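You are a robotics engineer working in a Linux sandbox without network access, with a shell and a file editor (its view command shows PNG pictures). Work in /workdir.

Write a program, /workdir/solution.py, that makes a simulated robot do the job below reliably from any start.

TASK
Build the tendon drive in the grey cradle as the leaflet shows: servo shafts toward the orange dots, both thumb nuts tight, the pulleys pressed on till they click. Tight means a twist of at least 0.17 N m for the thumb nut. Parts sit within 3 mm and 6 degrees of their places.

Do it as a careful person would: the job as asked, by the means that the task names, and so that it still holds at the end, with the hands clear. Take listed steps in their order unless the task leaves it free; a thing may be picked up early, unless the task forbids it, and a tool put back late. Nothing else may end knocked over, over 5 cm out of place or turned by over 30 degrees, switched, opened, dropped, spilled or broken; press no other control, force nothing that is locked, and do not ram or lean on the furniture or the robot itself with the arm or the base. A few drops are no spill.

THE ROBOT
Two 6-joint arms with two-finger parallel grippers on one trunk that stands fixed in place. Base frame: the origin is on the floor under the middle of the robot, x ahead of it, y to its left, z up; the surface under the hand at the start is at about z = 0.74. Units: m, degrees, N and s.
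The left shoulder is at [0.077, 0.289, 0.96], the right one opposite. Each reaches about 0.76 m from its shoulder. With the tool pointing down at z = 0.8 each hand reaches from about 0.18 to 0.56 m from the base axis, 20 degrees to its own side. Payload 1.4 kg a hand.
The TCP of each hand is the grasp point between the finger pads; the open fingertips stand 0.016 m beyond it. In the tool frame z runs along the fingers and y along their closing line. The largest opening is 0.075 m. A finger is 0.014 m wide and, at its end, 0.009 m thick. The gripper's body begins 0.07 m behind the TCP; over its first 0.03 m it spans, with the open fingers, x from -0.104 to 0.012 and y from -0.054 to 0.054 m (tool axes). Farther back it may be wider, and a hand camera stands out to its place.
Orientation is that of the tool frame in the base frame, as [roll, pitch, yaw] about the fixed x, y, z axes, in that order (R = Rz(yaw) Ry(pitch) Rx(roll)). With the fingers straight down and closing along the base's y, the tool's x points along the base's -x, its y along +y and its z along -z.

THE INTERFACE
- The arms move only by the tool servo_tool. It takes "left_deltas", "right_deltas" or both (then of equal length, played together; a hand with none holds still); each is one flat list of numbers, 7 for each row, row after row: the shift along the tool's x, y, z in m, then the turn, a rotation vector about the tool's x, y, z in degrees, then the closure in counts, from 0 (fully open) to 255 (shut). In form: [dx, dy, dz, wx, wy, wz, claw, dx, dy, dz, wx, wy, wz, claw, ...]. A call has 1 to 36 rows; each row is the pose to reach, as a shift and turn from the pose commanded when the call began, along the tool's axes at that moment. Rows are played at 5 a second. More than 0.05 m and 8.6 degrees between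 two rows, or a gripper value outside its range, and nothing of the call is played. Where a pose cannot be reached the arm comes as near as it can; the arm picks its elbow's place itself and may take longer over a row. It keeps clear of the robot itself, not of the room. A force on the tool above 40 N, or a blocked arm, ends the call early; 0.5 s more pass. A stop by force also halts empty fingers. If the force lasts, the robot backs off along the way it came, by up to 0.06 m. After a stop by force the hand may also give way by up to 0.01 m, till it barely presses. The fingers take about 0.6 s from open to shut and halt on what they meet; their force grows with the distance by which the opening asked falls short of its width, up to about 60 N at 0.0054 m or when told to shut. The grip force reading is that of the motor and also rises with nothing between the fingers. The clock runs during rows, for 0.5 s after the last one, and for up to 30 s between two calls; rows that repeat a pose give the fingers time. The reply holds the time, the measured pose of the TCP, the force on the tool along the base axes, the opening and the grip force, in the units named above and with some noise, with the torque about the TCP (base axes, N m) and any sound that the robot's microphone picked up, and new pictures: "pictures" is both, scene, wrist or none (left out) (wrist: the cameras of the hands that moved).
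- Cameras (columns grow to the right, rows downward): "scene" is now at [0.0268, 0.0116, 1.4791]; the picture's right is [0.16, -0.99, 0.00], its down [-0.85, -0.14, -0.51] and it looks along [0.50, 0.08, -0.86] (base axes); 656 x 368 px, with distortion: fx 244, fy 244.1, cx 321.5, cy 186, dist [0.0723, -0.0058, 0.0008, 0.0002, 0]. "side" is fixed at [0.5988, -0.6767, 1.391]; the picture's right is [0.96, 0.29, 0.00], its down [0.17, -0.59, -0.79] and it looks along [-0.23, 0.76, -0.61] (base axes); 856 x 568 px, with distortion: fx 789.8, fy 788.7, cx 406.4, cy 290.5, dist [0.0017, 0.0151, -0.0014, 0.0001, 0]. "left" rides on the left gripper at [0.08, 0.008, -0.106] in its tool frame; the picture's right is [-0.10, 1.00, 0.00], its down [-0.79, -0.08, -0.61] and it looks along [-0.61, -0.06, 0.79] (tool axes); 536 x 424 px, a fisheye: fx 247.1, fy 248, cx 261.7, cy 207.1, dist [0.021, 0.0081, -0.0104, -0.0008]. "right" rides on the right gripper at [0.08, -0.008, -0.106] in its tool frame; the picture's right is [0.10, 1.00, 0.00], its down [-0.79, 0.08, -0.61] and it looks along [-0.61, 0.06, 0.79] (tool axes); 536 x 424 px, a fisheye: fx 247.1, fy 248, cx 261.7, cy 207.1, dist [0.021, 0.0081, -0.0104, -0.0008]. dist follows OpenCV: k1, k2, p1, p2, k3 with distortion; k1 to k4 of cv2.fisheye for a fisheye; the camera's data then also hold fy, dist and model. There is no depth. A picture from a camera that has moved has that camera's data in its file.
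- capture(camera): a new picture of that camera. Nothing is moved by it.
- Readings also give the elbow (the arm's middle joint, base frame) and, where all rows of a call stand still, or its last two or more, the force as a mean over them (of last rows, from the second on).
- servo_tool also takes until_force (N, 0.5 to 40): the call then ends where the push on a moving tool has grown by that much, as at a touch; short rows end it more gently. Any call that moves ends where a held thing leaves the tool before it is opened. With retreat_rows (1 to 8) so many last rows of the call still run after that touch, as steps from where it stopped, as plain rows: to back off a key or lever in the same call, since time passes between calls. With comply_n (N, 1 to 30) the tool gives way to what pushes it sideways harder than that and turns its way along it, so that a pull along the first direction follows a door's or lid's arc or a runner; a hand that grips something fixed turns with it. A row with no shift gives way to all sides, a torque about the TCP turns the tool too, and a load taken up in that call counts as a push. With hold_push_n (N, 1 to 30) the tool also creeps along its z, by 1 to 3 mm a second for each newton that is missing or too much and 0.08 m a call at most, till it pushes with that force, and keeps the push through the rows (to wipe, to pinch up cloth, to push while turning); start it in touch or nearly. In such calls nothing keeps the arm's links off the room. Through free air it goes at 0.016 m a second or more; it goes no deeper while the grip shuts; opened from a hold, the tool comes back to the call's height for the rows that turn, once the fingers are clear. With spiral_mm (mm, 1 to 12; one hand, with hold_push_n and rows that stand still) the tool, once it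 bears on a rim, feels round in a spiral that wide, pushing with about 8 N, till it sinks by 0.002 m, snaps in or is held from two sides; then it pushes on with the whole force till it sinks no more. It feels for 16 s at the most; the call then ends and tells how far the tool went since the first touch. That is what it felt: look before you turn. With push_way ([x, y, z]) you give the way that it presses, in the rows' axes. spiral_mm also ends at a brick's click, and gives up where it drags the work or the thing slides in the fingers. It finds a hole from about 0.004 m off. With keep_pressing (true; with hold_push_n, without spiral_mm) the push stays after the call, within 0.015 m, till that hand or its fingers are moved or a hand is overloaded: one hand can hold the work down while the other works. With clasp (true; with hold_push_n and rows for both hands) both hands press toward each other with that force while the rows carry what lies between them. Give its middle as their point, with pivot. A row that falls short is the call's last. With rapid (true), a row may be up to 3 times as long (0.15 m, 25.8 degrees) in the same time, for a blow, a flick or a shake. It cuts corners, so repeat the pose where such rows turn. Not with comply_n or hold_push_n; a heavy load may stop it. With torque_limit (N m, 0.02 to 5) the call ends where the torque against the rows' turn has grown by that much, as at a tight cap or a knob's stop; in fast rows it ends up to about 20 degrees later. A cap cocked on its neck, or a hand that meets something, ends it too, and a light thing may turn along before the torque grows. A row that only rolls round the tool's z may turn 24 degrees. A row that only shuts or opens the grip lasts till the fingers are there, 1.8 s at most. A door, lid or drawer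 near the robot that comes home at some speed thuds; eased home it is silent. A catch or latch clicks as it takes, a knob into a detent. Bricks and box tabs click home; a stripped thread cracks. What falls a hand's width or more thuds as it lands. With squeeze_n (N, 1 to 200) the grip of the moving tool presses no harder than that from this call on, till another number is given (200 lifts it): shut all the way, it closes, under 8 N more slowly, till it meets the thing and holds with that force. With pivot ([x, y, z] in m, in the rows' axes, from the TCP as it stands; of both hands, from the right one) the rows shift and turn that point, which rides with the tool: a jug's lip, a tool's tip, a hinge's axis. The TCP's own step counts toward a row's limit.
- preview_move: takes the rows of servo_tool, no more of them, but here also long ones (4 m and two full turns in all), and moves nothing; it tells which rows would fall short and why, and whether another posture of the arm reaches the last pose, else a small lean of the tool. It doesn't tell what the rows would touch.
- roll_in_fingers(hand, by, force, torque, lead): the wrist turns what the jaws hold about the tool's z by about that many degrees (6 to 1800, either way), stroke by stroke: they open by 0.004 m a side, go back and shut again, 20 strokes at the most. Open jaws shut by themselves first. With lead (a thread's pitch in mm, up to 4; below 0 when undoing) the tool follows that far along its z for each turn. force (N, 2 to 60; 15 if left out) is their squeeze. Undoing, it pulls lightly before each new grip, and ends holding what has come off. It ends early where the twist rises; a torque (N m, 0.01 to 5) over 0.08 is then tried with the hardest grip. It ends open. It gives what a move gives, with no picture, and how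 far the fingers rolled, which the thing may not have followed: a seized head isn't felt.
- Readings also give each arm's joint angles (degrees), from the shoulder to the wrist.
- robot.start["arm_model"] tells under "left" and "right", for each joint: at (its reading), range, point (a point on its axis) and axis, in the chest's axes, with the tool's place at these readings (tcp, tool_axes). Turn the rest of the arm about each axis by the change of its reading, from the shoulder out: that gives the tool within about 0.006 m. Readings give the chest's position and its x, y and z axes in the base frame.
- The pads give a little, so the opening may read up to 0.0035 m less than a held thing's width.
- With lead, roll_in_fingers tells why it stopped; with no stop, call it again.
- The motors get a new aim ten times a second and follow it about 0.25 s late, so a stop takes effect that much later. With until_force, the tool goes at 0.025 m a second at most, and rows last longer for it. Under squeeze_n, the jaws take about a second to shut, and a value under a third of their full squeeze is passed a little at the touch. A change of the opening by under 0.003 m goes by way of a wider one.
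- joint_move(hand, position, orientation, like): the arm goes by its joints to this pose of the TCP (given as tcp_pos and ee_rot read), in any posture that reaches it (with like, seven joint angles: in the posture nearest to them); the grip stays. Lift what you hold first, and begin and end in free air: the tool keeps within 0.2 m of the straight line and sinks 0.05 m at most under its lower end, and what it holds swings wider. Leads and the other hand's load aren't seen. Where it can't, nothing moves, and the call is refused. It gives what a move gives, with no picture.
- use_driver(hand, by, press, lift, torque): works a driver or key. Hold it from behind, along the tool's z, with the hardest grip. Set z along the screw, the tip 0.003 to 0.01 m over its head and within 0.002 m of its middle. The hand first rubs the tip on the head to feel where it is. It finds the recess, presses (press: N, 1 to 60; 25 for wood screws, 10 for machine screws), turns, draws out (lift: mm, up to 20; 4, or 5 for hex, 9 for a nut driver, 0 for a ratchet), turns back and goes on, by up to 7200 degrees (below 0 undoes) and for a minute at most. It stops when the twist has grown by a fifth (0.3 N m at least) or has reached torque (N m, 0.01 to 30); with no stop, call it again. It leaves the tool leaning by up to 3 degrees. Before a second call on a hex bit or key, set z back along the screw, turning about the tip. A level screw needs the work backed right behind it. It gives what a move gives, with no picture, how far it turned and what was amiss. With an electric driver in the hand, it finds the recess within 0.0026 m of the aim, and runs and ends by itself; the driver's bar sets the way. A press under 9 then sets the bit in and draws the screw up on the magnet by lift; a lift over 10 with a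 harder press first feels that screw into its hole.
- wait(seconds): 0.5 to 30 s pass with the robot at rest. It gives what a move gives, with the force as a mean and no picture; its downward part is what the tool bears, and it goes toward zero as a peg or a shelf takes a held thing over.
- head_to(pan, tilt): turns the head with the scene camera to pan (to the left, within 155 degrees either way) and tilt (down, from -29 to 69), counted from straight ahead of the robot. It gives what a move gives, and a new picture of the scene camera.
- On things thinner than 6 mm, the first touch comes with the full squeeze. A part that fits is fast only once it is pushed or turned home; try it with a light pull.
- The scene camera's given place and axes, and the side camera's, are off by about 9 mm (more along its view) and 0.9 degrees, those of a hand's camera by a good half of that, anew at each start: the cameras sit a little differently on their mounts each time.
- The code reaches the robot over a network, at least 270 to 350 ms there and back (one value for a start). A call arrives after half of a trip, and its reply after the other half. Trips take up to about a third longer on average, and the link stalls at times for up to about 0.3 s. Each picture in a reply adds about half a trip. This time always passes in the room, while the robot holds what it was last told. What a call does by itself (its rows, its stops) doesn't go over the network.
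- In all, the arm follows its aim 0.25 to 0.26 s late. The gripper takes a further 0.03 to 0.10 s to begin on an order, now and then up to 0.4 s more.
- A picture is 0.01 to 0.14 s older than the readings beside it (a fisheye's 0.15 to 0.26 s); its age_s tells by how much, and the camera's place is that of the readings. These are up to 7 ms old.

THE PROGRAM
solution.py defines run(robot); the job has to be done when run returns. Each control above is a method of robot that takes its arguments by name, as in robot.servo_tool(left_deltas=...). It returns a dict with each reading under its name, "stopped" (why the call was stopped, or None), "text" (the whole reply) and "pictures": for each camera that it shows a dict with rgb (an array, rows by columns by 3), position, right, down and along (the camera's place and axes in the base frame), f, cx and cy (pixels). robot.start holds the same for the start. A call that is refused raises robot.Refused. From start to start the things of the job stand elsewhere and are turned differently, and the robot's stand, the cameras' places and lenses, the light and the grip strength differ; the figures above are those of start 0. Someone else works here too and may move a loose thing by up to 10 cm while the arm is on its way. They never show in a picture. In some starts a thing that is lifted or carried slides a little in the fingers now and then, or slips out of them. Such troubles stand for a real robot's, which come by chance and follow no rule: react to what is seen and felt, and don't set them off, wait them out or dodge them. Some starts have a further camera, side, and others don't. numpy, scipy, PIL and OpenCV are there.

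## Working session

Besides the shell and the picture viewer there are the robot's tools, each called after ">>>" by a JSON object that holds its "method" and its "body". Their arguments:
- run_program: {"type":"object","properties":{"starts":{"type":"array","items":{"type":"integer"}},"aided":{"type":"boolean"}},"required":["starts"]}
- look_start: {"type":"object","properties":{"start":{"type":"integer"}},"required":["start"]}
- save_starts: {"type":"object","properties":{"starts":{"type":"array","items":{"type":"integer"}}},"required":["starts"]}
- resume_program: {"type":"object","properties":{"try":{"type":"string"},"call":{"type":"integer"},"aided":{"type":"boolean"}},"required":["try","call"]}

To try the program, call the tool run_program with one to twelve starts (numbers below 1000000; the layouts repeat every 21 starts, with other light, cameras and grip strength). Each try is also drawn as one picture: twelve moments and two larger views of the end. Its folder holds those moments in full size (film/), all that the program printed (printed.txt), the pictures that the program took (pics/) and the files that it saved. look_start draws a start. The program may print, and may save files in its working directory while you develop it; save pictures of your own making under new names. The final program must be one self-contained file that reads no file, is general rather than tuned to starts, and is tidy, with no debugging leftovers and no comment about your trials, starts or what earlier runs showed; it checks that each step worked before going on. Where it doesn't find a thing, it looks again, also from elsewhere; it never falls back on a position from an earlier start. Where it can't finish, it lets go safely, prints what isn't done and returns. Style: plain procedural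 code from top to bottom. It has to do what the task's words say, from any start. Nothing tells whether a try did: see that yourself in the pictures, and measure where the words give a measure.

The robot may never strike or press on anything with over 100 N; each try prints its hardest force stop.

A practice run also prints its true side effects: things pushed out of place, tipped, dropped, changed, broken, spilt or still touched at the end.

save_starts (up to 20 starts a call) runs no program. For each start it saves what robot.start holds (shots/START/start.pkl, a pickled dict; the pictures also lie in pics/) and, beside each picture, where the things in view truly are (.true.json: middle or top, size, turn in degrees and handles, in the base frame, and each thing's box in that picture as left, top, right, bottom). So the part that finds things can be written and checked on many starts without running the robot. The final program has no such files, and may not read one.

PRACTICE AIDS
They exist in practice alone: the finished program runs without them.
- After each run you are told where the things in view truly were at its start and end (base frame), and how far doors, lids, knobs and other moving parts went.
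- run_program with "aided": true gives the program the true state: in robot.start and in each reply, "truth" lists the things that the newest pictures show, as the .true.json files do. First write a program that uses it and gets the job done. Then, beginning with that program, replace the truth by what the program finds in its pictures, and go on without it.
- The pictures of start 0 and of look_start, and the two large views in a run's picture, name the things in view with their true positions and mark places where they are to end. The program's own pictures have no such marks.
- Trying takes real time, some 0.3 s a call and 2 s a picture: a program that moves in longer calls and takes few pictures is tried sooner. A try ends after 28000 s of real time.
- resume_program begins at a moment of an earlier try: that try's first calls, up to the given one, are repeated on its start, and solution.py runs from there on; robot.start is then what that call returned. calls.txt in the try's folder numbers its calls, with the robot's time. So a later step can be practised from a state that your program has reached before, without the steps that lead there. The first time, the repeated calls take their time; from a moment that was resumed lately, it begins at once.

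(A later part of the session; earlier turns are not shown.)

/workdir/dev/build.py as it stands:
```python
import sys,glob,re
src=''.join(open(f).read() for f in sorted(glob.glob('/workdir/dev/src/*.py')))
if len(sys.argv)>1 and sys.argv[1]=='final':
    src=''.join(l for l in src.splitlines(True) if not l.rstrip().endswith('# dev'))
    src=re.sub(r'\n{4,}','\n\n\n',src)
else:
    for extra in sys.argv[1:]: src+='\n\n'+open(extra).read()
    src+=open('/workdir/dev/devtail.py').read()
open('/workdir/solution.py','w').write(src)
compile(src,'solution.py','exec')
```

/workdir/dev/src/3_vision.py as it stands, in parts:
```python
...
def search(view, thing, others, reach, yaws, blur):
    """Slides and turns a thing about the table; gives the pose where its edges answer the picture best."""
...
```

>>> {"method": "run_program", "body": {"starts": [208,209,210,211,212,213,214,215,216,217,218,219]}}

```text
start 208: the program ran to its end; ended at 1222 s after 606 calls; force stops 0; side effects: none; picture: runs/040_start208/film.png
truly, at the start (base frame, m): servo middle [0.507, 0.191, 0.765], turned 44.0 degrees; servo middle [0.338, 0.239, 0.765], turned -28.0 degrees; servo middle [0.484, 0.259, 0.765], turned -110.0 degrees; clamp plate middle [0.502, -0.072, 0.756], turned -88.0 degrees; thumb nut middle [0.336, -0.089, 0.746], turned 32.0 degrees; thumb nut middle [0.49, 0.111, 0.746], turned -60.0 degrees; tendon pulley middle [0.308, 0.169, 0.747], turned 9.0 degrees; tendon pulley middle [0.403, -0.145, 0.747], turned -13.0 degrees; tendon pulley middle [0.276, 0.044, 0.747], turned 111.0 degrees; plate rest middle [0.502, -0.072, 0.747], turned -88.0 degrees
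truly, at the end (base frame, m): servo middle [0.386, 0.013, 0.771], turned -90.0 degrees; servo middle [0.386, 0.05, 0.771], turned 90.0 degrees; servo middle [0.386, 0.088, 0.771], turned -90.0 degrees; clamp plate middle [0.387, 0.051, 0.785], turned -90.0 degrees; thumb nut middle [0.386, 0.135, 0.794], turned -125.0 degrees; thumb nut middle [0.386, -0.035, 0.794], turned -24.0 degrees; tendon pulley middle [0.376, 0.05, 0.796], turned -42.0 degrees; tendon pulley middle [0.396, 0.013, 0.796], turned 80.0 degrees; tendon pulley middle [0.396, 0.088, 0.796], turned 50.0 degrees; folded orange t-shirt middle [0.416, -0.487, 0.792], turned -90.0 degrees; folded orange t-shirt middle [0.417, -0.492, 0.771], turned -89.0 degrees
the pulley is not where it was
The tendon drive is built.
calls 606 sim 1221.4 real 1844 cpu 166

start 209: the program ran to its end; ended at 1468 s after 686 calls; force stops 0; side effects: none; picture: runs/040_start209/film.png
truly, at the start (base frame, m): servo middle [0.595, 0.304, 0.765], turned -9.0 degrees; servo middle [0.443, 0.345, 0.765], turned 63.0 degrees; servo middle [0.478, 0.275, 0.765], turned 41.0 degrees; clamp plate middle [0.59, 0.105, 0.756], turned -77.0 degrees; thumb nut middle [0.61, -0.126, 0.746], turned -169.0 degrees; thumb nut middle [0.556, -0.155, 0.746], turned -131.0 degrees; tendon pulley middle [0.342, 0.046, 0.747], turned 35.0 degrees; tendon pulley middle [0.388, -0.051, 0.747], turned 15.0 degrees; tendon pulley middle [0.332, 0.187, 0.747], turned -92.0 degrees; folded orange t-shirt middle [0.466, -0.437, 0.792], turned -90.0 degrees; folded orange t-shirt middle [0.467, -0.442, 0.771], turned -89.0 degrees; folded orange t-shirt middle [0.466, -0.436, 0.75], turned -91.0 degrees;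 plate rest middle [0.59, 0.105, 0.747], turned -77.0 degrees
truly, at the end (base frame, m): servo middle [0.436, 0.063, 0.771], turned -90.0 degrees; servo middle [0.436, 0.1, 0.771], turned 90.0 degrees; servo middle [0.436, 0.139, 0.771], turned -90.0 degrees; clamp plate middle [0.436, 0.101, 0.785], turned -90.0 degrees; thumb nut middle [0.436, 0.185, 0.794], turned 49.0 degrees; thumb nut middle [0.436, 0.015, 0.794], turned 117.0 degrees; tendon pulley middle [0.446, 0.063, 0.796], turned 64.0 degrees; tendon pulley middle [0.446, 0.139, 0.796], turned -154.0 degrees; tendon pulley middle [0.426, 0.1, 0.796], turned -122.0 degrees; folded orange t-shirt middle [0.466, -0.437, 0.792], turned -90.0 degrees; folded orange t-shirt middle [0.467, -0.442, 0.771], turned -89.0 degrees
The tendon drive is built.
calls 686 sim 1467.5 real 2239 cpu 237

start 210: the program ran to its end; ended at 1359 s after 617 calls; force stops 0; side effects: none; picture: runs/040_start210/film.png
truly, at the start (base frame, m): servo middle [0.375, 0.268, 0.765], turned 27.0 degrees; servo middle [0.517, -0.002, 0.765], turned -150.0 degrees; servo middle [0.344, -0.042, 0.765], turned -167.0 degrees; clamp plate middle [0.61, 0.054, 0.756], turned -95.0 degrees; thumb nut middle [0.417, -0.233, 0.746], turned -107.0 degrees; thumb nut middle [0.383, -0.167, 0.746], turned -78.0 degrees; tendon pulley middle [0.487, -0.118, 0.747], turned 179.0 degrees; tendon pulley middle [0.591, -0.109, 0.747], turned -72.0 degrees; tendon pulley middle [0.664, -0.085, 0.747], turned -58.0 degrees; plate rest middle [0.61, 0.054, 0.747], turned -95.0 degrees
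truly, at the end (base frame, m): servo middle [0.436, 0.001, 0.771], turned 90.0 degrees; servo middle [0.436, -0.038, 0.771], turned -90.0 degrees; servo middle [0.436, 0.038, 0.771], turned -90.0 degrees; clamp plate middle [0.436, 0.001, 0.785], turned -90.0 degrees; thumb nut middle [0.436, 0.085, 0.794], turned 25.0 degrees; thumb nut middle [0.436, -0.085, 0.794], turned -29.0 degrees; tendon pulley middle [0.426, 0.0, 0.796], turned 169.0 degrees; tendon pulley middle [0.446, 0.038, 0.796], turned -32.0 degrees; tendon pulley middle [0.446, -0.038, 0.796], turned -169.0 degrees
The tendon drive is built.
calls 617 sim 1359.1 real 2100 cpu 297

start 211: the program ran to its end; ended at 1458 s after 643 calls; force stops 0; side effects: none; picture: runs/040_start211/film.png
truly, at the start (base frame, m): servo middle [0.388, -0.049, 0.765], turned 69.0 degrees; servo middle [0.606, 0.22, 0.765], turned -130.0 degrees; servo middle [0.484, 0.24, 0.765], turned 38.0 degrees; clamp plate middle [0.634, 0.069, 0.756], turned -77.0 degrees; thumb nut middle [0.495, -0.104, 0.746], turned 57.0 degrees; thumb nut middle [0.432, -0.129, 0.746], turned -167.0 degrees; tendon pulley middle [0.652, -0.141, 0.747], turned 173.0 degrees; tendon pulley middle [0.634, -0.197, 0.747], turned -63.0 degrees; tendon pulley middle [0.5, -0.194, 0.747], turned 61.0 degrees; folded orange t-shirt middle [0.516, -0.487, 0.792], turned -90.0 degrees; folded orange t-shirt middle [0.517, -0.492, 0.771], turned -89.0 degrees; folded orange t-shirt middle [0.516, -0.486, 0.75], turned -91.0 degrees
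truly, at the end (base frame, m): servo middle [0.486, 0.089, 0.771], turned -90.0 degrees; servo middle [0.486, 0.012, 0.771], turned -91.0 degrees; servo middle [0.486, 0.051, 0.771], turned 90.0 degrees; clamp plate middle [0.486, 0.05, 0.785], turned -90.0 degrees; thumb nut middle [0.486, 0.135, 0.794], turned 154.0 degrees; thumb nut middle [0.486, -0.035, 0.794], turned 172.0 degrees; tendon pulley middle [0.496, 0.089, 0.796], turned -79.0 degrees; tendon pulley middle [0.496, 0.012, 0.796], turned -14.0 degrees; tendon pulley middle [0.476, 0.051, 0.796], turned 101.0 degrees
the pulley is not where it was
The tendon drive is built.
calls 643 sim 1458.0 real 2212 cpu 310

start 212: the program ran to its end; ended at 1305 s after 595 calls; force stops 0; side effects: none; picture: runs/040_start212/film.png
truly, at the start (base frame, m): servo middle [0.511, 0.019, 0.765], turned 23.0 degrees; servo middle [0.324, 0.02, 0.765], turned 157.0 degrees; servo middle [0.404, 0.173, 0.765], turned -60.0 degrees; clamp plate middle [0.581, 0.0, 0.756], turned -90.0 degrees; thumb nut middle [0.583, -0.151, 0.746], turned -154.0 degrees; thumb nut middle [0.644, 0.072, 0.746], turned -24.0 degrees; tendon pulley middle [0.371, -0.158, 0.747], turned -128.0 degrees; tendon pulley middle [0.585, -0.268, 0.747], turned 123.0 degrees; tendon pulley middle [0.52, 0.157, 0.747], turned -56.0 degrees; plate rest middle [0.581, 0.0, 0.747], turned -90.0 degrees
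truly, at the end (base frame, m): servo middle [0.436, -0.038, 0.771], turned -90.0 degrees; servo middle [0.436, 0.0, 0.771], turned 90.0 degrees; servo middle [0.436, 0.038, 0.771], turned -90.0 degrees; clamp plate middle [0.436, 0.0, 0.785], turned -90.0 degrees; thumb nut middle [0.436, -0.085, 0.794], turned 169.0 degrees; thumb nut middle [0.436, 0.085, 0.794], turned 170.0 degrees; tendon pulley middle [0.446, -0.038, 0.796], turned 34.0 degrees; tendon pulley middle [0.426, 0.0, 0.796], turned -145.0 degrees; tendon pulley middle [0.446, 0.038, 0.796], turned 125.0 degrees
The tendon drive is built.
calls 595 sim 1305.3 real 2199 cpu 291

start 213: the program ran to its end; ended at 1575 s after 688 calls; force stops 0; side effects: none; picture: runs/040_start213/film.png
truly, at the start (base frame, m): servo middle [0.388, -0.043, 0.765], turned 63.0 degrees; servo middle [0.469, 0.206, 0.765], turned 120.0 degrees; servo middle [0.393, 0.048, 0.765], turned 85.0 degrees; clamp plate middle [0.584, -0.053, 0.756], turned -103.0 degrees; thumb nut middle [0.676, -0.105, 0.746], turned -77.0 degrees; thumb nut middle [0.695, -0.004, 0.746], turned -34.0 degrees; tendon pulley middle [0.468, -0.169, 0.747], turned 13.0 degrees; tendon pulley middle [0.702, -0.167, 0.747], turned 69.0 degrees; tendon pulley middle [0.569, 0.125, 0.747], turned 1.0 degrees; plate rest middle [0.584, -0.053, 0.747], turned -103.0 degrees
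truly, at the end (base frame, m): servo middle [0.486, 0.038, 0.771], turned -90.0 degrees; servo middle [0.486, -0.038, 0.771], turned -90.0 degrees; servo middle [0.486, 0.0, 0.771], turned 90.0 degrees; clamp plate middle [0.486, 0.0, 0.785], turned -90.0 degrees; thumb nut middle [0.486, 0.085, 0.794], turned -41.0 degrees; thumb nut middle [0.486, -0.085, 0.794], turned -2.0 degrees; tendon pulley middle [0.476, 0.0, 0.796], turned -136.0 degrees; tendon pulley middle [0.496, 0.038, 0.796], turned 169.0 degrees; tendon pulley middle [0.496, -0.038, 0.796], turned -48.0 degrees
the nut is not where it was
The tendon drive is built.
calls 688 sim 1574.8 real 2337 cpu 379

start 214: the program ran to its end; ended at 1538 s after 666 calls; force stops 0; side effects: none; picture: runs/040_start214/film.png
truly, at the start (base frame, m): servo middle [0.383, 0.057, 0.765], turned -29.0 degrees; servo middle [0.491, -0.126, 0.765], turned 156.0 degrees; servo middle [0.523, 0.291, 0.765], turned 151.0 degrees; clamp plate middle [0.671, 0.08, 0.756], turned -114.0 degrees; thumb nut middle [0.544, 0.186, 0.746], turned 51.0 degrees; thumb nut middle [0.699, -0.175, 0.746], turned -175.0 degrees; tendon pulley middle [0.592, -0.12, 0.747], turned -151.0 degrees; tendon pulley middle [0.715, -0.059, 0.747], turned 42.0 degrees; tendon pulley middle [0.424, -0.108, 0.747], turned 148.0 degrees; folded orange t-shirt middle [0.516, -0.487, 0.792], turned -90.0 degrees; folded orange t-shirt middle [0.516, -0.492, 0.771], turned -89.0 degrees; folded orange t-shirt middle [0.516, -0.487, 0.75], turned -91.0 degrees
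truly, at the end (base frame, m): servo middle [0.486, 0.05, 0.771], turned 90.0 degrees; servo middle [0.486, 0.012, 0.771], turned -90.0 degrees; servo middle [0.486, 0.088, 0.771], turned -90.0 degrees; clamp plate middle [0.486, 0.051, 0.785], turned -90.0 degrees; thumb nut middle [0.486, 0.135, 0.794], turned -82.0 degrees; thumb nut middle [0.486, -0.035, 0.794], turned -152.0 degrees; tendon pulley middle [0.476, 0.05, 0.796], turned -79.0 degrees; tendon pulley middle [0.496, 0.088, 0.796], turned -106.0 degrees; tendon pulley middle [0.496, 0.012, 0.796], turned -170.0 degrees
The tendon drive is built.
calls 666 sim 1537.9 real 2359 cpu 330

start 215: the program ran to its end; ended at 1232 s after 586 calls; force stops 0; side effects: none; picture: runs/040_start215/film.png
truly, at the start (base frame, m): servo middle [0.457, 0.302, 0.765], turned 28.0 degrees; servo middle [0.536, 0.241, 0.765], turned 73.0 degrees; servo middle [0.496, 0.152, 0.765], turned 101.0 degrees; clamp plate middle [0.576, -0.048, 0.756], turned -57.0 degrees; thumb nut middle [0.362, -0.017, 0.746], turned 147.0 degrees; thumb nut middle [0.382, -0.171, 0.746], turned -100.0 degrees; tendon pulley middle [0.336, 0.093, 0.747], turned 36.0 degrees; tendon pulley middle [0.514, -0.185, 0.747], turned 33.0 degrees; tendon pulley middle [0.605, -0.221, 0.747], turned 69.0 degrees; folded orange t-shirt middle [0.466, -0.537, 0.792], turned -90.0 degrees; folded orange t-shirt middle [0.467, -0.542, 0.771], turned -89.0 degrees; folded orange t-shirt middle [0.466, -0.536, 0.75], turned -91.0 degrees; plate rest middle [0.576, -0.048, 0.747], turned -57.0 degrees
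truly, at the end (base frame, m): servo middle [0.436, 0.038, 0.771], turned -90.0 degrees; servo middle [0.436, 0.0, 0.771], turned 90.0 degrees; servo middle [0.436, -0.038, 0.771], turned -90.0 degrees; clamp plate middle [0.436, 0.001, 0.785], turned -90.0 degrees; thumb nut middle [0.436, 0.085, 0.794], turned -156.0 degrees; thumb nut middle [0.436, -0.085, 0.794], turned 148.0 degrees; tendon pulley middle [0.446, 0.038, 0.796], turned 8.0 degrees; tendon pulley middle [0.446, -0.038, 0.796], turned 45.0 degrees; tendon pulley middle [0.426, 0.0, 0.796], turned 151.0 degrees
the nut is not where it was
The tendon drive is built.
calls 586 sim 1232.0 real 1880 cpu 173

start 216: the program ran to its end; ended at 1316 s after 638 calls; force stops 0; side effects: none; picture: runs/040_start216/film.png
truly, at the start (base frame, m): servo middle [0.4, 0.368, 0.765], turned 11.0 degrees; servo middle [0.307, 0.319, 0.765], turned 135.0 degrees; servo middle [0.294, 0.233, 0.765], turned 122.0 degrees; clamp plate middle [0.563, 0.197, 0.756], turned -59.0 degrees; thumb nut middle [0.312, -0.043, 0.746], turned 44.0 degrees; thumb nut middle [0.607, -0.086, 0.746], turned 130.0 degrees; tendon pulley middle [0.318, 0.017, 0.747], turned 169.0 degrees; tendon pulley middle [0.583, 0.053, 0.747], turned -4.0 degrees; tendon pulley middle [0.455, -0.047, 0.747], turned 16.0 degrees; folded orange t-shirt middle [0.416, -0.387, 0.792], turned -90.0 degrees; folded orange t-shirt middle [0.416, -0.392, 0.771], turned -89.0 degrees; folded orange t-shirt middle [0.416, -0.387, 0.75], turned -91.0 degrees; plate rest middle [0.563, 0.197, 0.747], turned -59.0 degrees
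truly, at the end (base frame, m): servo middle [0.386, 0.15, 0.771], turned 90.0 degrees; servo middle [0.386, 0.112, 0.771], turned -90.0 degrees; servo middle [0.386, 0.188, 0.771], turned -90.0 degrees; clamp plate middle [0.385, 0.15, 0.785], turned -90.0 degrees; thumb nut middle [0.386, 0.235, 0.794], turned 109.0 degrees; thumb nut middle [0.386, 0.065, 0.794], turned -162.0 degrees; tendon pulley middle [0.376, 0.15, 0.796], turned -39.0 degrees; tendon pulley middle [0.396, 0.112, 0.796], turned -52.0 degrees; tendon pulley middle [0.396, 0.188, 0.796], turned 8.0 degrees; folded orange t-shirt middle [0.416, -0.387, 0.792], turned -90.0 degrees; folded orange t-shirt middle [0.416, -0.392, 0.771], turned -89.0 degrees; folded orange t-shirt middle [0.416, -0.387, 0.75], turned -91.0 degrees
The tendon drive is built.
calls 638 sim 1316.3 real 2018 cpu 195

start 217: the program ran to its end; ended at 1461 s after 656 calls; force stops 0; side effects: none; picture: runs/040_start217/film.png
truly, at the start (base frame, m): servo middle [0.332, -0.008, 0.765], turned -157.0 degrees; servo middle [0.503, 0.229, 0.765], turned 70.0 degrees; servo middle [0.637, 0.237, 0.765], turned -57.0 degrees; clamp plate middle [0.542, 0.094, 0.756], turned -72.0 degrees; thumb nut middle [0.558, -0.039, 0.746], turned 88.0 degrees; thumb nut middle [0.662, -0.012, 0.746], turned -4.0 degrees; tendon pulley middle [0.61, -0.222, 0.747], turned 61.0 degrees; tendon pulley middle [0.457, -0.239, 0.747], turned 163.0 degrees; tendon pulley middle [0.455, -0.152, 0.747], turned 171.0 degrees; plate rest middle [0.542, 0.094, 0.747], turned -72.0 degrees
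truly, at the end (base frame, m): servo middle [0.436, 0.0, 0.771], turned 90.0 degrees; servo middle [0.436, -0.038, 0.771], turned -90.0 degrees; servo middle [0.436, 0.038, 0.771], turned -90.0 degrees; clamp plate middle [0.436, 0.0, 0.785], turned -90.0 degrees; thumb nut middle [0.436, -0.085, 0.794], turned 39.0 degrees; thumb nut middle [0.436, 0.085, 0.794], turned 104.0 degrees; tendon pulley middle [0.446, 0.038, 0.796], turned 107.0 degrees; tendon pulley middle [0.446, -0.038, 0.796], turned -10.0 degrees; tendon pulley middle [0.426, 0.0, 0.796], turned 167.0 degrees
the left arm did not get there: stopped in row 5 (left hand): the held thing left the tool; the commanded pose is now the measured one
The tendon drive is built.
calls 656 sim 1460.5 real 2178 cpu 261

start 218: the program ran to its end; ended at 1828 s after 823 calls; force stops 0; side effects: none; picture: runs/040_start218/film.png
truly, at the start (base frame, m): servo middle [0.574, 0.263, 0.765], turned -94.0 degrees; servo middle [0.627, 0.146, 0.765], turned -106.0 degrees; servo middle [0.537, 0.207, 0.765], turned 162.0 degrees; clamp plate middle [0.667, -0.085, 0.756], turned -85.0 degrees; thumb nut middle [0.45, 0.006, 0.746], turned -133.0 degrees; thumb nut middle [0.741, 0.105, 0.746], turned 60.0 degrees; tendon pulley middle [0.462, -0.186, 0.747], turned 66.0 degrees; tendon pulley middle [0.444, -0.068, 0.747], turned -160.0 degrees; tendon pulley middle [0.424, 0.083, 0.747], turned 24.0 degrees; folded orange t-shirt middle [0.566, -0.537, 0.792], turned -90.0 degrees; folded orange t-shirt middle [0.566, -0.542, 0.771], turned -89.0 degrees; folded orange t-shirt middle [0.566, -0.537, 0.75], turned -91.0 degrees
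truly, at the end (base frame, m): servo middle [0.536, 0.038, 0.771], turned -90.0 degrees; servo middle [0.536, -0.038, 0.771], turned -90.0 degrees; servo middle [0.536, 0.0, 0.771], turned 90.0 degrees; clamp plate middle [0.536, 0.0, 0.785], turned -90.0 degrees; thumb nut middle [0.536, 0.085, 0.794], turned 177.0 degrees; thumb nut middle [0.536, -0.085, 0.794], turned 106.0 degrees; tendon pulley middle [0.526, 0.0, 0.796], turned 178.0 degrees; tendon pulley middle [0.546, -0.038, 0.796], turned -90.0 degrees; tendon pulley middle [0.546, 0.038, 0.796], turned 54.0 degrees
the servo does not go in
The tendon drive is built.
calls 823 sim 1828.2 real 2473 cpu 303

start 219: the program ran to its end; ended at 1464 s after 670 calls; force stops 0; side effects: none; picture: runs/040_start219/film.png
truly, at the start (base frame, m): servo middle [0.686, 0.289, 0.765], turned 113.0 degrees; servo middle [0.435, 0.229, 0.765], turned -120.0 degrees; servo middle [0.443, 0.343, 0.765], turned -39.0 degrees; clamp plate middle [0.619, 0.15, 0.756], turned -93.0 degrees; thumb nut middle [0.442, -0.204, 0.746], turned -34.0 degrees; thumb nut middle [0.505, -0.099, 0.746], turned 146.0 degrees; tendon pulley middle [0.44, -0.149, 0.747], turned -59.0 degrees; tendon pulley middle [0.407, 0.098, 0.747], turned -95.0 degrees; tendon pulley middle [0.718, 0.069, 0.747], turned -173.0 degrees; folded orange t-shirt middle [0.516, -0.487, 0.792], turned -90.0 degrees; folded orange t-shirt middle [0.516, -0.492, 0.771], turned -89.0 degrees; folded orange t-shirt middle [0.516, -0.487, 0.75], turned -91.0 degrees; plate rest middle [0.619, 0.15, 0.747], turned -93.0 degrees
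truly, at the end (base frame, m): servo middle [0.486, 0.05, 0.771], turned 90.0 degrees; servo middle [0.486, 0.088, 0.771], turned -90.0 degrees; servo middle [0.486, 0.012, 0.771], turned -90.0 degrees; clamp plate middle [0.486, 0.05, 0.785], turned -90.0 degrees; thumb nut middle [0.486, -0.035, 0.794], turned -105.0 degrees; thumb nut middle [0.486, 0.135, 0.794], turned -109.0 degrees; tendon pulley middle [0.496, 0.012, 0.796], turned 14.0 degrees; tendon pulley middle [0.496, 0.088, 0.796], turned -124.0 degrees; tendon pulley middle [0.476, 0.05, 0.796], turned 57.0 degrees
The tendon drive is built.
calls 670 sim 1463.6 real 2269 cpu 300
```

```bash
cd /workdir && python3 - <<'E'
import glob,re,collections
for f in sorted(glob.glob('runs/040_*/notes.txt')):
    L=open(f).read().split('\n');kind=None;out=[];cur=None
    for i,l in enumerate(L):
        m=re.search(r'MOVE (\w+)',l)
        if m: kind=m.group(1)
        if 'CHECKPOINT held' in l: cur=[kind[:2]];out.append(cur)
        m=re.search(r'landed \[\s*(\S+)\s+(\S+)\s+(\S+?)\s*\]',l)
        if m: cur.append(m.group(3))
        m=re.search(r'twists (\[.*?\])',l)
        if m:
            t=eval(m.group(1)); cur.append('T'+str(sorted(t[-3:])[len(t[-3:])//2]))
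    print(f[9:17],' | '.join(' '.join(c) for c in out if len(c)>1))
E
grep -nE "MOVE|SETBACK|landed|pressed|stuck|load|work|gripped" runs/040_start218/notes.txt | head -90 | cut -c1-150
```

```text
start208 se 20.2 12. | se 12.6 | se 20.2 10.1 | pl 8.4 | nu 12.8 6.5 T0.06 T0.37 | nu 10.8 7. T0.06 T0.25 T0.33 | pu 5.5 | pu 0.5 | pu 6.5
start209 se 11.2 | se 13.9 | se 10.9 | pl 11. | nu 9.6 12.1 11.8 11.5 12.1 11.5 11.2 12.1 11.7 11.3 7.1 T0.03 T0.33 | nu 14.3 12.1 11.7 7.3 T0.06 T0.22 T0.33 | pu 2.4 | pu 1.1 | pu 2.7
start210 se 8.8 | se 12.8 | se 9.4 | pl 9.2 | nu 10.4 7.3 T0.03 T0.33 | nu 11.7 7.4 T0.06 T0.13 T0.37 | pu 4.4 | pu 2. | pu 1.1
start211 se 18. 10.1 | se 14.2 8.1 | se 8.7 | pl 7.4 | nu 11.5 7.4 T0.04 T0.51 | nu 11.4 7.4 T0.04 T0.2 T0.43 | pu 6. | pu 1.1 | pu 1.
start212 se 9.8 | se 11.4 | se 9.7 | pl 9.4 | nu 11.5 7.6 T0.05 T0.37 | nu 11.1 7.1 T0.04 T0.07 T0.34 | pu 0.6 | pu 5. | pu 6.
start213 se 8.1 | se 7.1 | se 19. 9.4 | pl 8.9 | nu 11.6 7.3 T-0.02 T0.34 | nu 10.5 7.3 T0.03 T0.33 | pu -0.5 | pu 7.3 5.4 5.4 0.5 | pu 2.1
start214 se 9.1 | se 8.5 | se 8.8 | pl 7.8 | nu 10.6 12. 7. T0.03 T0.39 | nu 12.8 6.9 T0.06 T0.12 T0.46 | pu 1.4 | pu 7.1 1.1 | pu 0.7
start215 se 10.6 | se 8.9 | se 8.3 | pl 11.2 | nu 12. 6.3 T0.06 T0.36 | nu 11.1 11.6 6.7 T0.07 T0.31 T0.37 | pu 2.4 | pu 0.2 | pu 1.7
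start216 se 12.5 | se 13.1 | se 11.5 | pl 12.1 | nu 11.2 7.5 T0.04 T0.45 | nu 11.4 12.7 11.9 6.4 T0.06 T0.31 T0.35 T0.56 | pu 3.2 | pu 6.3 2.4 | pu 3.3
start217 se 18.4 8.8 | se 10.8 | se 18.5 11.9 | pl 9.4 | nu 11.9 12. 6.4 T0.05 T0.33 | nu 12.8 6.5 T0.07 T0.22 T0.34 | pu 0.9 | pu 0.3 | pu 1.
start218 se 8.9 | se 20.8 19.2 16.5 18.9 25.5 12.6 18.3 18.3 17.3 17.3 18.4 18. | se 8. | se 18. 20.2 5.2 | pl 4.3 | nu 11.5 12.6 6.4 T0.05 T0.35 | nu 12.1 8. T0.06 T0.28 T0.34 T0.36 | pu 1.4 | pu 6.5 1.2 | pu 7.4 0.1
start219 se 9.8 | se 8.3 | se 17.5 9.6 | pl 8.1 | nu 12.1 11.8 7. T0.04 T0.33 | nu 10.5 13.1 12.9 11.2 6.6 T0.03 T0.2 T0.54 | pu 0.8 | pu 6.5 0.7 | pu 2.1
15:24 95s MOVE servo [542. 208.] -106 left tilt 30 width 19.6 -> 1 [543.   3.] -180 cost 3.3
18:26 108s MOVE servo [542. 209.] -108 left tilt 30 width 19.6 -> 1 [543.   3.] -180 cost 3.3
23:33 128s   gripped 19.1 19.6 31.4 [-1.6  0.9  0.1] [ 0. -0.]
25:37 138s     work 0.9 [ 0.2  0.7 -0.9] [-0.  -0.  -0.1]
26:37 138s     load [0.78, 0.79, 0.52, 0.5, 0.4, 0.38] [0.1 0.  1.6] [-0.   0.3 -0.2] gap 19.1 
27:39 142s     work 0.89 [ 0.  -0.   0.1] [ 0. -0.  0.]
28:39 142s     load [0.51, 0.48, 0.24, 0.28, 0.17, 0.22] [ 0.1 -0.   1.5] [-0.1  0.1 -0.1] gap 19.1 
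31:45 153s     landed [-1.7  1.5  8.9] [-0.3 -0.5 -0. ] F [-1.5, 1.4, 0.9] 
32:46 155s     pressed [-1.8  1.9 -0.2] [-0.2 -0.3  0. ] F [-1.5, 1.4, 4.4] 
33:50 161s     work 0.85 [-0.8 -1.1 -0.4] [ 0.  -0.  -0.1]
37:53 170s MOVE servo [579. 264.] -3 left tilt 25 width 19.6 -> 2 [543.  41.] 0 cost 7.6
40:55 180s MOVE servo [579. 267.] -4 left tilt 25 width 19.6 -> 2 [543.  41.] 0 cost 7.6
45:65 200s   gripped 19.0 19.6 31.5 [-0.5  0.1 -1.2] [-0. -0.]
47:68 207s     work 0.87 [-0.3 -0.7 -0.3] [-0.  -0.1 -0.1]
48:68 207s     load [0.35, 0.3, 0.29, 0.49, 0.6, 0.59] [ -0.6  -0.1 -11. ] [-0.2  4.9 -0.1] gap 18.9 
49:70 211s     work 0.88 [ 0.2  0.9 -0.2] [ 0.  -0.   0.1]
50:70 211s     load [0.35, 0.39, 0.27, 0.27, 0.39, 0.37] [-0.3  0.   2.5] [-0.2 -0.4  0.1] gap 18.9 
53:76 223s     landed [ 1.4  0.2 20.8] [ 0.  -0.6 -0. ] F [1.4, 0.3, 3.6] 
54:77 224s     work 0.87 [ 0.8 -0.3  0.8] [-0.  -0.2  0. ]
55:77 224s     load [0.06, 0.21] [-0.5 -0.  -0. ] [-0.1 -0.  -0.1] gap 18.9 
56:77 224s     stuck [ 2.2 -0.1 18.7] [-0.  -0.7 -0. ] F [2.0, -0.8, 1.9] 
59:88 241s     landed [ 2.7 -0.2 19.2] [-0.2 -0.8 -0.1] F [10.8, -6.5, 2.5] 
60:89 243s     work 0.87 [-0.4 -0.5 -0. ] [-0.  -0.1 -0.1]
61:89 243s     load [0.1, 0.08] [-1.9  0.1 -0. ] [-0.2  0.2 -0.1] gap 18.9 
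62:89 243s     stuck [ 2.1 -0.1 17.5] [-0.1 -0.8 -0. ] F [2.0, -1.7, 3.6] 
65:100 260s     landed [ 1.6  0.2 16.5] [ 0.1 -0.8 -0.1] F [-5.9, 4.4, 1.6] 
66:101 261s     work 0.86 [0.3 0.4 0. ] [-0.1 -0.   0.1]
67:101 261s     load [0.05, 0.23] [-0.6  0.1 -0. ] [-0.1 -0.1 -0.1] gap 18.9 
68:101 261s     stuck [ 2.   0.5 18.2] [ 0.  -0.8  0. ] F [-2.1, 1.8, 1.7] 
71:108 274s     landed [ 1.7  0.5 18.9] [-0.1 -0.6  0.1] F [0.7, -0.3, 2.5] 
72:109 275s     work 0.88 [ 0.1 -0.1 -0.3] [ 0.1 -0.  -0.1]
73:109 275s     load [0.08, 0.18] [-2.6 -0.  -0. ] [-0.1  0.2 -0. ] gap 18.9 
74:109 275s     stuck [ 1.8  0.4 17.6] [ 0.  -0.7  0. ] F [0.8, -0.7, 2.1] 
77:120 293s     landed [-1.5 -0.3 25.5] [ 0.  -0.4 -0.1] F [0.5, 0.2, 5.9] 
78:121 294s     work 0.88 [-0.3 -0.1  0.6] [-0.1 -0.  -0. ]
79:121 294s     load [0.39, 0.11] [-3.4  0.  -0. ] [-0.2 -0.2 -0.1] gap 18.9 
80:121 294s     stuck [-5.1 -0.6 18.5] [-0.2 -0.5 -0.2] F [0.3, 0.2, 5.2] 
83:128 307s     landed [-0.   2.2 12.6] [0.1 0.4 0.1] F [-9.5, 6.3, 0.8] 
84:129 309s     pressed [-0.4  1.7 10. ] [-0.1 -0.  -0.1] F [1.2, -1.7, 7.4] 
85:130 312s     pressed [-1.1  0.2 10.7] [ 0.1  0.5 -0.4] F [-7.9, 4.9, 0.9] 
86:131 313s     work 0.87 [-1.  -1.  -0.8] [ 0.1  0.1 -0.1]
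87:131 313s     load [0.24, 0.14] [-1.   0.8 -0. ] [ 0.3 -0.1 -0.3] gap 18.9 
88:131 313s     stuck [-1.5  0.3 17.5] [ 0.1  0.4 -0.4] F [-0.6, 0.3, -0.4] 
91:138 326s     landed [-1.7 -0.2 18.3] [ 0.2  0.4 -0.2] F [1.5, -1.0, 2.9] 
92:139 327s     work 0.88 [0.1 0.4 0.1] [-0.  0.  0.]
93:139 327s     load [0.24, 0.12] [-1.3 -0.2 -0. ] [-0.1  0.2  0. ] gap 18.9 
94:139 327s     stuck [-1.6  0.2 18. ] [ 0.2  0.4 -0.2] F [2.4, -1.6, 3.0] 
97:150 345s     landed [-1.1  1.3 18.3] [ 0.5  1.3 -0.2] F [0.0, -0.9, 3.7] 
98:151 346s     work 0.87 [-0.4 -1.1  0. ] [-0.  -0.  -0.1]
99:151 346s     load [0.31, 0.13] [-1.6 -0.3 -0. ] [-0.2  0.1  0.1] gap 18.9 
100:151 346s     stuck [-3.3 -0.2 17.9] [ 0.3  1.4 -0.3] F [-0.6, 0.4, 4.2] 
103:158 360s     landed [-3.4  0.  17.3] [-0.1  0.2 -0.2] F [8.2, -5.4, 1.6] 
104:159 361s     work 0.88 [0.3 0.3 0.1] [-0.  0.  0.]
105:159 361s     load [0.26, 0.16] [ 0.8 -0.2  0. ] [-0.1 -0.1  0. ] gap 18.9 
106:159 361s     stuck [-3.4 -0.1 17.6] [-0.   0.2 -0.1] F [-0.3, 0.5, 1.5] 
109:169 378s     landed [-3.2  0.3 17.3] [ 0.4  0.8 -0.1] F [-1.6, 1.8, 2.8] 
110:170 379s     work 0.88 [-0.3 -0.5  0.1] [ 0.  -0.  -0.1]
111:170 379s     load [0.26, 0.16] [ 0.2 -0.2  0. ] [-0.1  0.1  0. ] gap 18.9 
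112:170 379s     stuck [-3.5 -0.2 18.1] [ 0.4  0.8 -0.3] F [-2.2, 0.3, 2.4] 
115:181 396s     landed [-3.3 -0.4 18.4] [ 0.1  1.4 -0.3] F [-3.2, 1.3, 3.4] 
116:182 398s     work 0.88 [-0.2  0.2  0.1] [-0.  0.  0.]
117:182 398s     load [0.28, 0.15] [-0.1 -0.2  0. ] [-0.1 -0.2  0. ] gap 18.9 
118:182 398s     stuck [-3.5 -0.2 18.2] [ 0.1  1.4 -0.4] F [-3.3, 1.2, 3.6] 
121:189 410s     landed [-4.  -0.4 18. ] [ 0.   0.7 -0.3] F [0.1, -0.2, 3.0] 
122:190 412s     work 0.88 [0.4 0.2 0.1] [ 0. -0.  0.]
123:190 412s     load [0.24, 0.15] [ 0.7 -0.2  0. ] [-0.1 -0.   0. ] gap 18.9 
124:190 412s     stuck [-3.7 -0.1 17.9] [ 0.1  0.7 -0.3] F [-0.6, 0.0, 2.5] 
125:191 416s SETBACK the servo does not go in
126:194 422s     load [0.53, 0.38] [ 1.   0.7 -0. ] [ 0.  -0.4 -0.3] gap 18.9 
130:204 440s MOVE servo [580. 267.] -4 left tilt 25 width 19.6 -> 2 [543.  41.] 0 cost 7.6
133:206 454s MOVE servo [587. 268.] -4 left tilt 25 width 19.6 -> 2 [543.  41.] 0 cost 7.6
138:215 471s   gripped 19.0 19.6 30.1 [ 0.2 -0.1  0.1] [-0. -0.]
140:218 477s     work 0.88 [-0.6 -1.1 -0.5] [-0.  -0.1 -0.1]
141:218 477s     load [0.39, 0.36, 0.62, 0.59, 0.51, 0.3] [-0.7 -0.1 -6.5] [ 0.   0.5 -0.1] gap 18.8 
142:220 482s     work 0.88 [-0.1 -0.2 -0.1] [-0.  -0.  -0.1]
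143:220 482s     load [0.29, 0.28, 0.54, 0.58, 0.51, 0.15] [-0.6 -0.  -6.5] [ 0.1  0.8 -0. ] gap 18.8 
146:226 492s     landed [-1.9  0.   8. ] [ 0.4  0.8 -0.1] F [1.9, -0.1, 0.3] 
147:227 494s     pressed [-1.9  0.1 -0.3] [ 0.1  0.5 -0.1] F [4.4, -3.0, 7.3] 
148:231 500s     work 0.82 [0.9 1.  0. ] [ 0.  -0.   0.1]
152:234 509s MOVE servo [631. 147.] -15 left tilt 35 width 19.6 -> 0 [543. -35.] 0 cost 8.5
155:236 521s MOVE servo [633. 149.] -16 left tilt 35 width 19.6 -> 0 [543. -35.] 0 cost 8.5
160:245 538s   gripped 19.3 19.6 31.2 [ 1.5 -0.7  2. ] [-0. -0.]
162:248 544s     work 0.86 [-1.2 -0.9 -1.5] [ 0.1 -0.1 -0.3]
163:248 544s     load [0.61, 0.58, 0.81, 0.82, 0.42, 0.37] [-0.  -0.  -4.1] [ 0.1 -1.4 -0. ] gap 19.3 
164:250 549s     work 0.83 [-0.5 -0.5 -0. ] [-0.  -0.1 -0.1]
165:250 549s     load [0.52, 0.53, 0.82, 0.8, 0.59, 0.41] [-0.1 -0.1 -4.3] [ 0.1 -1.6 -0.1] gap 19.3 
168:256 561s     landed [ 1.8  0.5 18. ] [-0.1 -0.4  0.1] F [-10.0, 9.3, 1.6] 
169:257 562s     work 0.84 [1.1 0.5 1.1] [-0.1 -0.1  0.1]
170:257 562s     load [0.45, 0.19] [-4.2  0.5 -0.1] [-0.  -0.1 -0.5] gap 19.2 
171:257 562s     stuck [-1.4  1.1 19.4] [-0.2 -0.7 -0.3] F [-0.7, 1.3, 2.5] 
```

View /workdir/runs/040_start218/film.png

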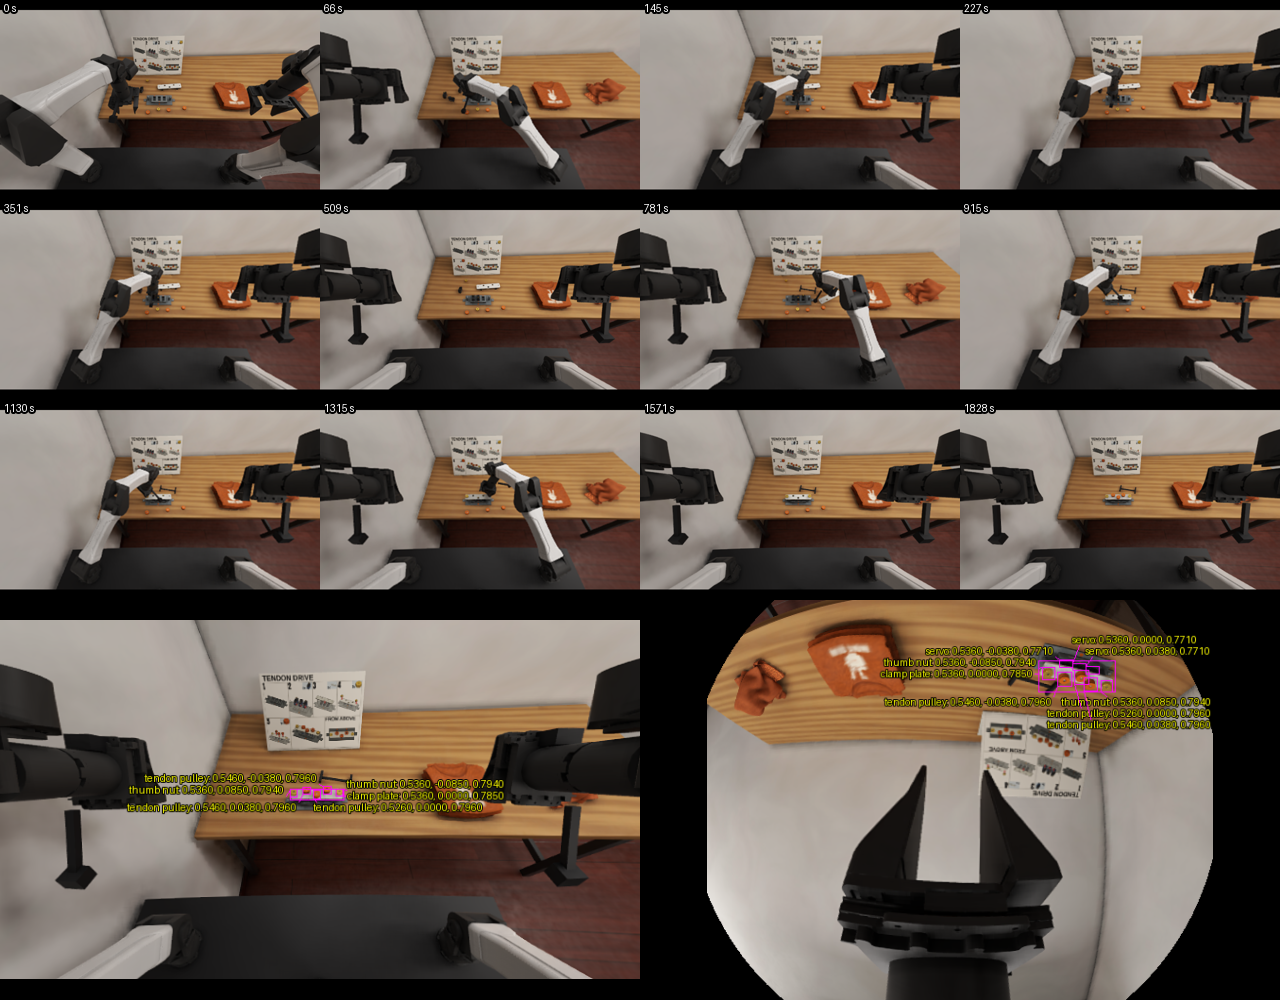

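```bash
cd /workdir && awk '/CHECKPOINT nut/{c++} c==1' runs/040_start209/notes.txt | grep -E "MOVE|lined|landed|pressed|stuck|load|gripped|twists" | head -60 | cut -c1-130; grep -nE -B6 -A12 "SETBACK" runs/040_start217/notes.txt | cut -c1-170
```

```text
179 441s MOVE nut [ 548. -141.] 0 right tilt 5 width 24.4 -> 0 [430.  22.] 151 cost 4.8
181 452s MOVE nut [ 547. -145.] 0 right tilt 5 width 24.4 -> 0 [430.  22.] 151 cost 4.1
197 485s   gripped 23.4 24.4 28.2 [ 1.3 -0.8  1.3] [-0.  0.]
200 491s     load [0.71, 0.62, 0.69, 0.18] [-0.4  0.2 -1.7] [0.1 0.1 0. ] gap 23.4 
202 495s     load [0.74, 0.09, 0.71, 0.71] [-0.4  0.2 -1.9] [0.  0.1 0. ] gap 23.4 
206 501s     lined [-1.1 -1.4 15.7] [-0.2  0.1 -0.1] F [0.7, 1.3, -1.4] 
208 506s     landed [-3.7 -3.6  9.6] [ 0.2 -0.3  0.1] F [2.7, 1.6, 2.0] 
209 507s     load [0.77] [-1.6  0.1 -0. ] [-0.   0.1 -0. ] gap 23.4 
209 507s     stuck [-1.4 -4.1 12.1] [ 0.1 -0.2  0. ] F [-1.0, -1.2, 1.5] 
214 515s     lined [-1.  -1.6 13.7] [ 0.2 -0.   0.1] F [-7.8, -6.5, -1.8] 
216 518s     landed [ 1.9  2.9 12.1] [-1.   0.2  0.1] F [-1.2, -1.0, 2.2] 
217 520s     load [0.77] [ 0.5 -0.1  0. ] [-0.   0.1 -0. ] gap 23.4 
217 520s     stuck [ 2.1  3.3 11.8] [-1.1  0.4  0.1] F [-0.7, 0.1, 2.7] 
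221 526s     lined [-0.8 -1.6 15.8] [ 0.1  0.  -0.1] F [5.2, 6.5, -1.2] 
223 530s     landed [-1.7 -0.9 11.8] [ 0.1 -0.1 -0.1] F [-0.4, 0.0, 3.2] 
224 531s     load [0.74] [ 0.1 -0.   0. ] [-0.   0.1  0. ] gap 23.4 
224 531s     stuck [-2.6 -1.1 11.7] [ 0.2  0.1 -0.1] F [0.6, 1.2, 3.8] 
229 539s     lined [ 3.4 -0.1 16.5] [-0.4  0.2 -0.2] F [-2.5, -1.8, 0.2] 
231 542s     landed [ 1.3  0.2 11.5] [-0.4 -0.   0. ] F [-1.7, -1.1, 2.1] 
232 544s     load [0.79] [-0.1 -0.1 -0. ] [ 0.   0.1 -0. ] gap 23.4 
232 544s     stuck [ 1.7  0.1 11.7] [-0.4  0.1 -0.1] F [-2.4, -1.4, 3.0] 
237 552s     lined [-4.  -0.6 13.8] [ 0.4 -0.  -0.2] F [1.9, 2.5, -1.2] 
239 555s     landed [-4.   1.6 12.1] [ 0.1 -0.1  0.1] F [7.5, 7.5, 4.0] 
240 556s     load [0.74] [0.4 0.1 0. ] [0.  0.1 0. ] gap 23.4 
240 556s     stuck [-4.   0.6 11.5] [ 0.3  0.  -0. ] F [0.4, 1.0, 3.8] 
245 565s     lined [ 3.   0.2 15.4] [-0.1  0.1  0.1] F [0.6, -0.4, -0.5] 
247 569s     landed [ 2.4 -1.5 11.5] [ 0.4 -0.1 -0.1] F [3.2, 3.1, 3.9] 
248 570s     load [0.79] [-0.2 -0.1 -0. ] [0.  0.1 0. ] gap 23.4 
248 570s     stuck [ 2.2 -0.7 11.4] [ 0.4 -0.1  0. ] F [0.9, 0.7, 3.4] 
255 581s     lined [ 0.2 -0.7 18. ] [-0.1 -0.   0.1] F [-0.2, 0.0, -0.5] 
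257 585s     landed [-1.9 -2.8 11.2] [ 0.3 -0.1  0. ] F [-2.3, -1.0, 3.3] 
258 586s     load [0.73] [-0.5  0.1 -0. ] [-0.   0.1 -0. ] gap 23.4 
258 586s     stuck [-1.2 -3.5 11.9] [ 0.2 -0.  -0.1] F [-0.3, -0.5, 2.6] 
263 594s     lined [ 0.4  2.4 13.9] [ 0.1 -0.1  0.2] F [0.9, 0.3, -1.0] 
265 598s     landed [-0.   1.6 12.1] [-0.1 -0.   0.2] F [2.3, 2.6, 3.4] 
266 599s     load [0.75] [ 0.3 -0.1  0. ] [-0.   0.1 -0. ] gap 23.4 
266 599s     stuck [-0.7  2.1 11.7] [-0.   0.1  0.2] F [1.9, 3.2, 3.7] 
271 607s     lined [-2.8  1.6 14. ] [ 0.1 -0.3 -0. ] F [-1.0, -0.3, -0.2] 
273 610s     landed [-3.6  1.9 11.7] [ 0.  -0.2 -0.1] F [2.1, 2.5, 3.7] 
274 611s     load [0.76] [0.2 0.  0. ] [0.  0.1 0. ] gap 23.4 
274 611s     stuck [-3.2  1.1 11.6] [ 0.1 -0.1 -0.2] F [2.5, 1.6, 3.6] 
280 621s     lined [ 2.9 -1.3 16. ] [-0.   0.   0.3] F [1.0, 1.3, 0.7] 
282 624s     landed [ 2.9 -2.4 11.3] [ 0.1 -0.2 -0.2] F [-1.0, -1.1, 1.8] 
283 626s     load [0.76] [-0.3 -0.1 -0. ] [0.  0.1 0. ] gap 23.4 
283 626s     stuck [ 2.7 -1.3 11.9] [ 0. -0. -0.] F [-1.4, -1.5, 3.3] 
288 634s     lined [ 1.9  0.9 16. ] [-0.2 -0.1  0.2] F [0.8, 0.7, -1.5] 
290 638s     landed [-0.3  0.3  7.1] [ 0.  -0.2 -0.2] F [0.6, 1.0, 2.3] 
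291 640s     pressed [0.  0.5 6.8] [-0.4 -0.1 -0.2] F [4.5, 5.2, 7.3] 
298 650s     twists [0.03, 0.04, 0.01, 0.03, 0.05, 0.01, 0.03] 23.3 23.3 [-0.3  1.4 19.8] 
392 823s     twists [0.11, 0.16, 0.22, 0.33, 0.33] 23.3 23.0 [ 0.9 -0.6 10.4] 0
97-151 396s   sight 0.88 [ 0.2  0.1 -0. ] 
98-152 398s     settled 1 [-1.   0.1 -0.9] 0.23
99-154 400s   sight 0.79 0.66 [ 1.  -0.1 -0.6] [ 0.8 -0.1 -0.6] 
100-158 406s     settled 4 [-1.4  0.6 -0. ] 0.31
101-159 408s   gripped 18.9 19.6 28.6 [-1.3  0.6 -0.1] [ 0. -0.]
102-160 411s     SHORT 3.1 0.4 ['stopped in row 5 (left hand): the held thing left the tool; the commanded pose is now the measured one']
103:160 411s SETBACK the left arm did not get there: stopped in row 5 (left hand): the held thing left the tool; the commanded pose is now the measured one
104-166 424s CHECKPOINT servo
105-167 425s survey [('pl', 561.0, 70.0, 0.97), ('re', 561.0, 70.0, 0), ('se', 348.0, 93.0, 0.8), ('pu', 464.0, -169.0, 0.84), ('pu', 613.0, -245.0, 0.77), ('pu', 464.0, 
106-167 425s MOVE servo [348.  93.] -92 left tilt 25 width 19.6 -> 2 [453.  20.] -3 cost 7.5
107-170 439s     lies [0.9, 0.7, 0.59, 0.21, 0.18, 0.81] False
108-170 439s   inspect 0.9 [-2.5  3.5 -0. ] 2 (0, 0, 0)
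109-170 439s MOVE servo [346.  96.] -94 left tilt 25 width 19.6 -> 2 [453.  20.] -3 cost 7.6
110-172 450s   sight 0.85 [ 1.5  1.7 -0. ] 
111-173 452s     settled 1 [-0.4  1.3 -0.7] 0.34
112-175 455s   sight 0.91 0.89 [-0.1 -2.  -2.1] [-0.2 -2.  -2.1] 
113-177 459s     settled 2 [-0.2  0.9 -0.2] 0.39
114-178 460s   gripped 18.9 19.6 28.3 [-0.4  1.  -0.1] [-0. -0.]
115-179 462s CHECKPOINT held
```

```bash
cd /workdir && cp -r dev/src dev/src_v040 && python3 dev/build.py final && wc -l solution.py && python3 - <<'E'
import ast,re,collections,builtins
src=open('solution.py').read();t=ast.parse(src)
loads=collections.Counter(n.id for n in ast.walk(t) if isinstance(n,ast.Name) and isinstance(n.ctx,ast.Load))
top=set()
for n in t.body:
    if isinstance(n,(ast.FunctionDef,ast.ClassDef)): top.add(n.name)
    elif isinstance(n,ast.Assign):
        for x in ast.walk(n):
            if isinstance(x,ast.Name) and isinstance(x.ctx,ast.Store) and any(x in ast.walk(tt) for tt in n.targets): top.add(x.id)
    elif isinstance(n,(ast.Import,ast.ImportFrom)):
        for a in n.names: top.add(a.asname or a.name)
print('unused top-level:',[k for k in top if not loads[k]])
for f in ast.walk(t):
    if isinstance(f,ast.FunctionDef):
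        st={n.id for n in ast.walk(f) if isinstance(n,ast.Name) and isinstance(n.ctx,ast.Store)}|{a.arg for n in ast.walk(f) if isinstance(n,ast.arguments) for a in n.args+([n.vararg] if n.vararg else [])+([n.kwarg] if n.kwarg else [])}|{n.name for n in ast.walk(f) if isinstance(n,(ast.FunctionDef,ast.ExceptHandler)) and n is not f}
        ld={n.id for n in ast.walk(f) if isinstance(n,ast.Name) and isinstance(n.ctx,ast.Load)}
        if st-ld-{'_'}: print(f.name,'unused',st-ld-{'_'})
        if f in t.body and ld-st-top-set(dir(builtins)): print(f.name,'undefined',ld-st-top-set(dir(builtins)))
print([l for l in src.split('\n') if re.search(r'# dev|note\(|show\(|checkpoint|truth|open\(|\bside\b"|start ?\d|trial|debug',l)])
print('longest line',max(map(len,src.split('\n'))), 'blank triples',len(re.findall(r'\n\n\n\n',src)))
E
grep -n "#" solution.py | grep -v "# ---" | cut -c1-260 | sed 's/^\([0-9]*\):.*  # /\1: /'
```

```text
1624 solution.py
unused top-level: ['run']
[]
longest line 160 blank triples 0
124: for each paint: upright faces, level faces
137: for each pocket: the end that has the dots, and its place along the cradle
157: where the parts belong, in the cradle's frame and in the leaflet's order
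164: how a part can lie, as rotation vectors
341: how many pixels away an edge is sought in each round of a fit
402: its size in the picture doesn't tell how far off it is
463: paints, half the footprint along x and y, the height at which it is taken, the height of the foot, headings to try
564: it shows few clear edges then, and its two faces look alike
600: kept over things by the points that are far from the fingertips
602: room beside the gripper, in mm
604: the cost of hitting a thing, of brushing it, and of having each of the margins
606: the robot's own stand
607: for a nut, this over the length of its strokes
608: by how much a fallen part is turned toward upright in one move
609: for round parts at the end of the reach: tilt, the fingertips' height and how short of the middle the pads are in mm, cost
788: by how much each joint trails its command
789: N m for each degree
842: a pulley snaps onto its shaft, and pops if it springs off again
1003: the head's pan and tilt
1004: the share of its edges that a thing must show to be taken for real: anywhere, and where it is expected
1205: how these spreads grow with a slide
1206: how far a part can slide and still be held
1207: how far it sinks into its place, if a picture can tell that
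1217: what is not clear from one side is looked at from others
1325: an early touch may not be the table's
1331: the first picture leaves open how far off it is
1399: how high over its place a part first meets the work
1400: under what height it reads when it is pressed in
1402: mm along and across the view
1403: where a nut is sure to land on top of its stud
1404: the twist to which the nuts are turned, over that of a free one, in N m
1426: a part that jams may slide in as the push eases
1564: at the end of the reach it is seen at a slant, and may be nearer than it seems
```

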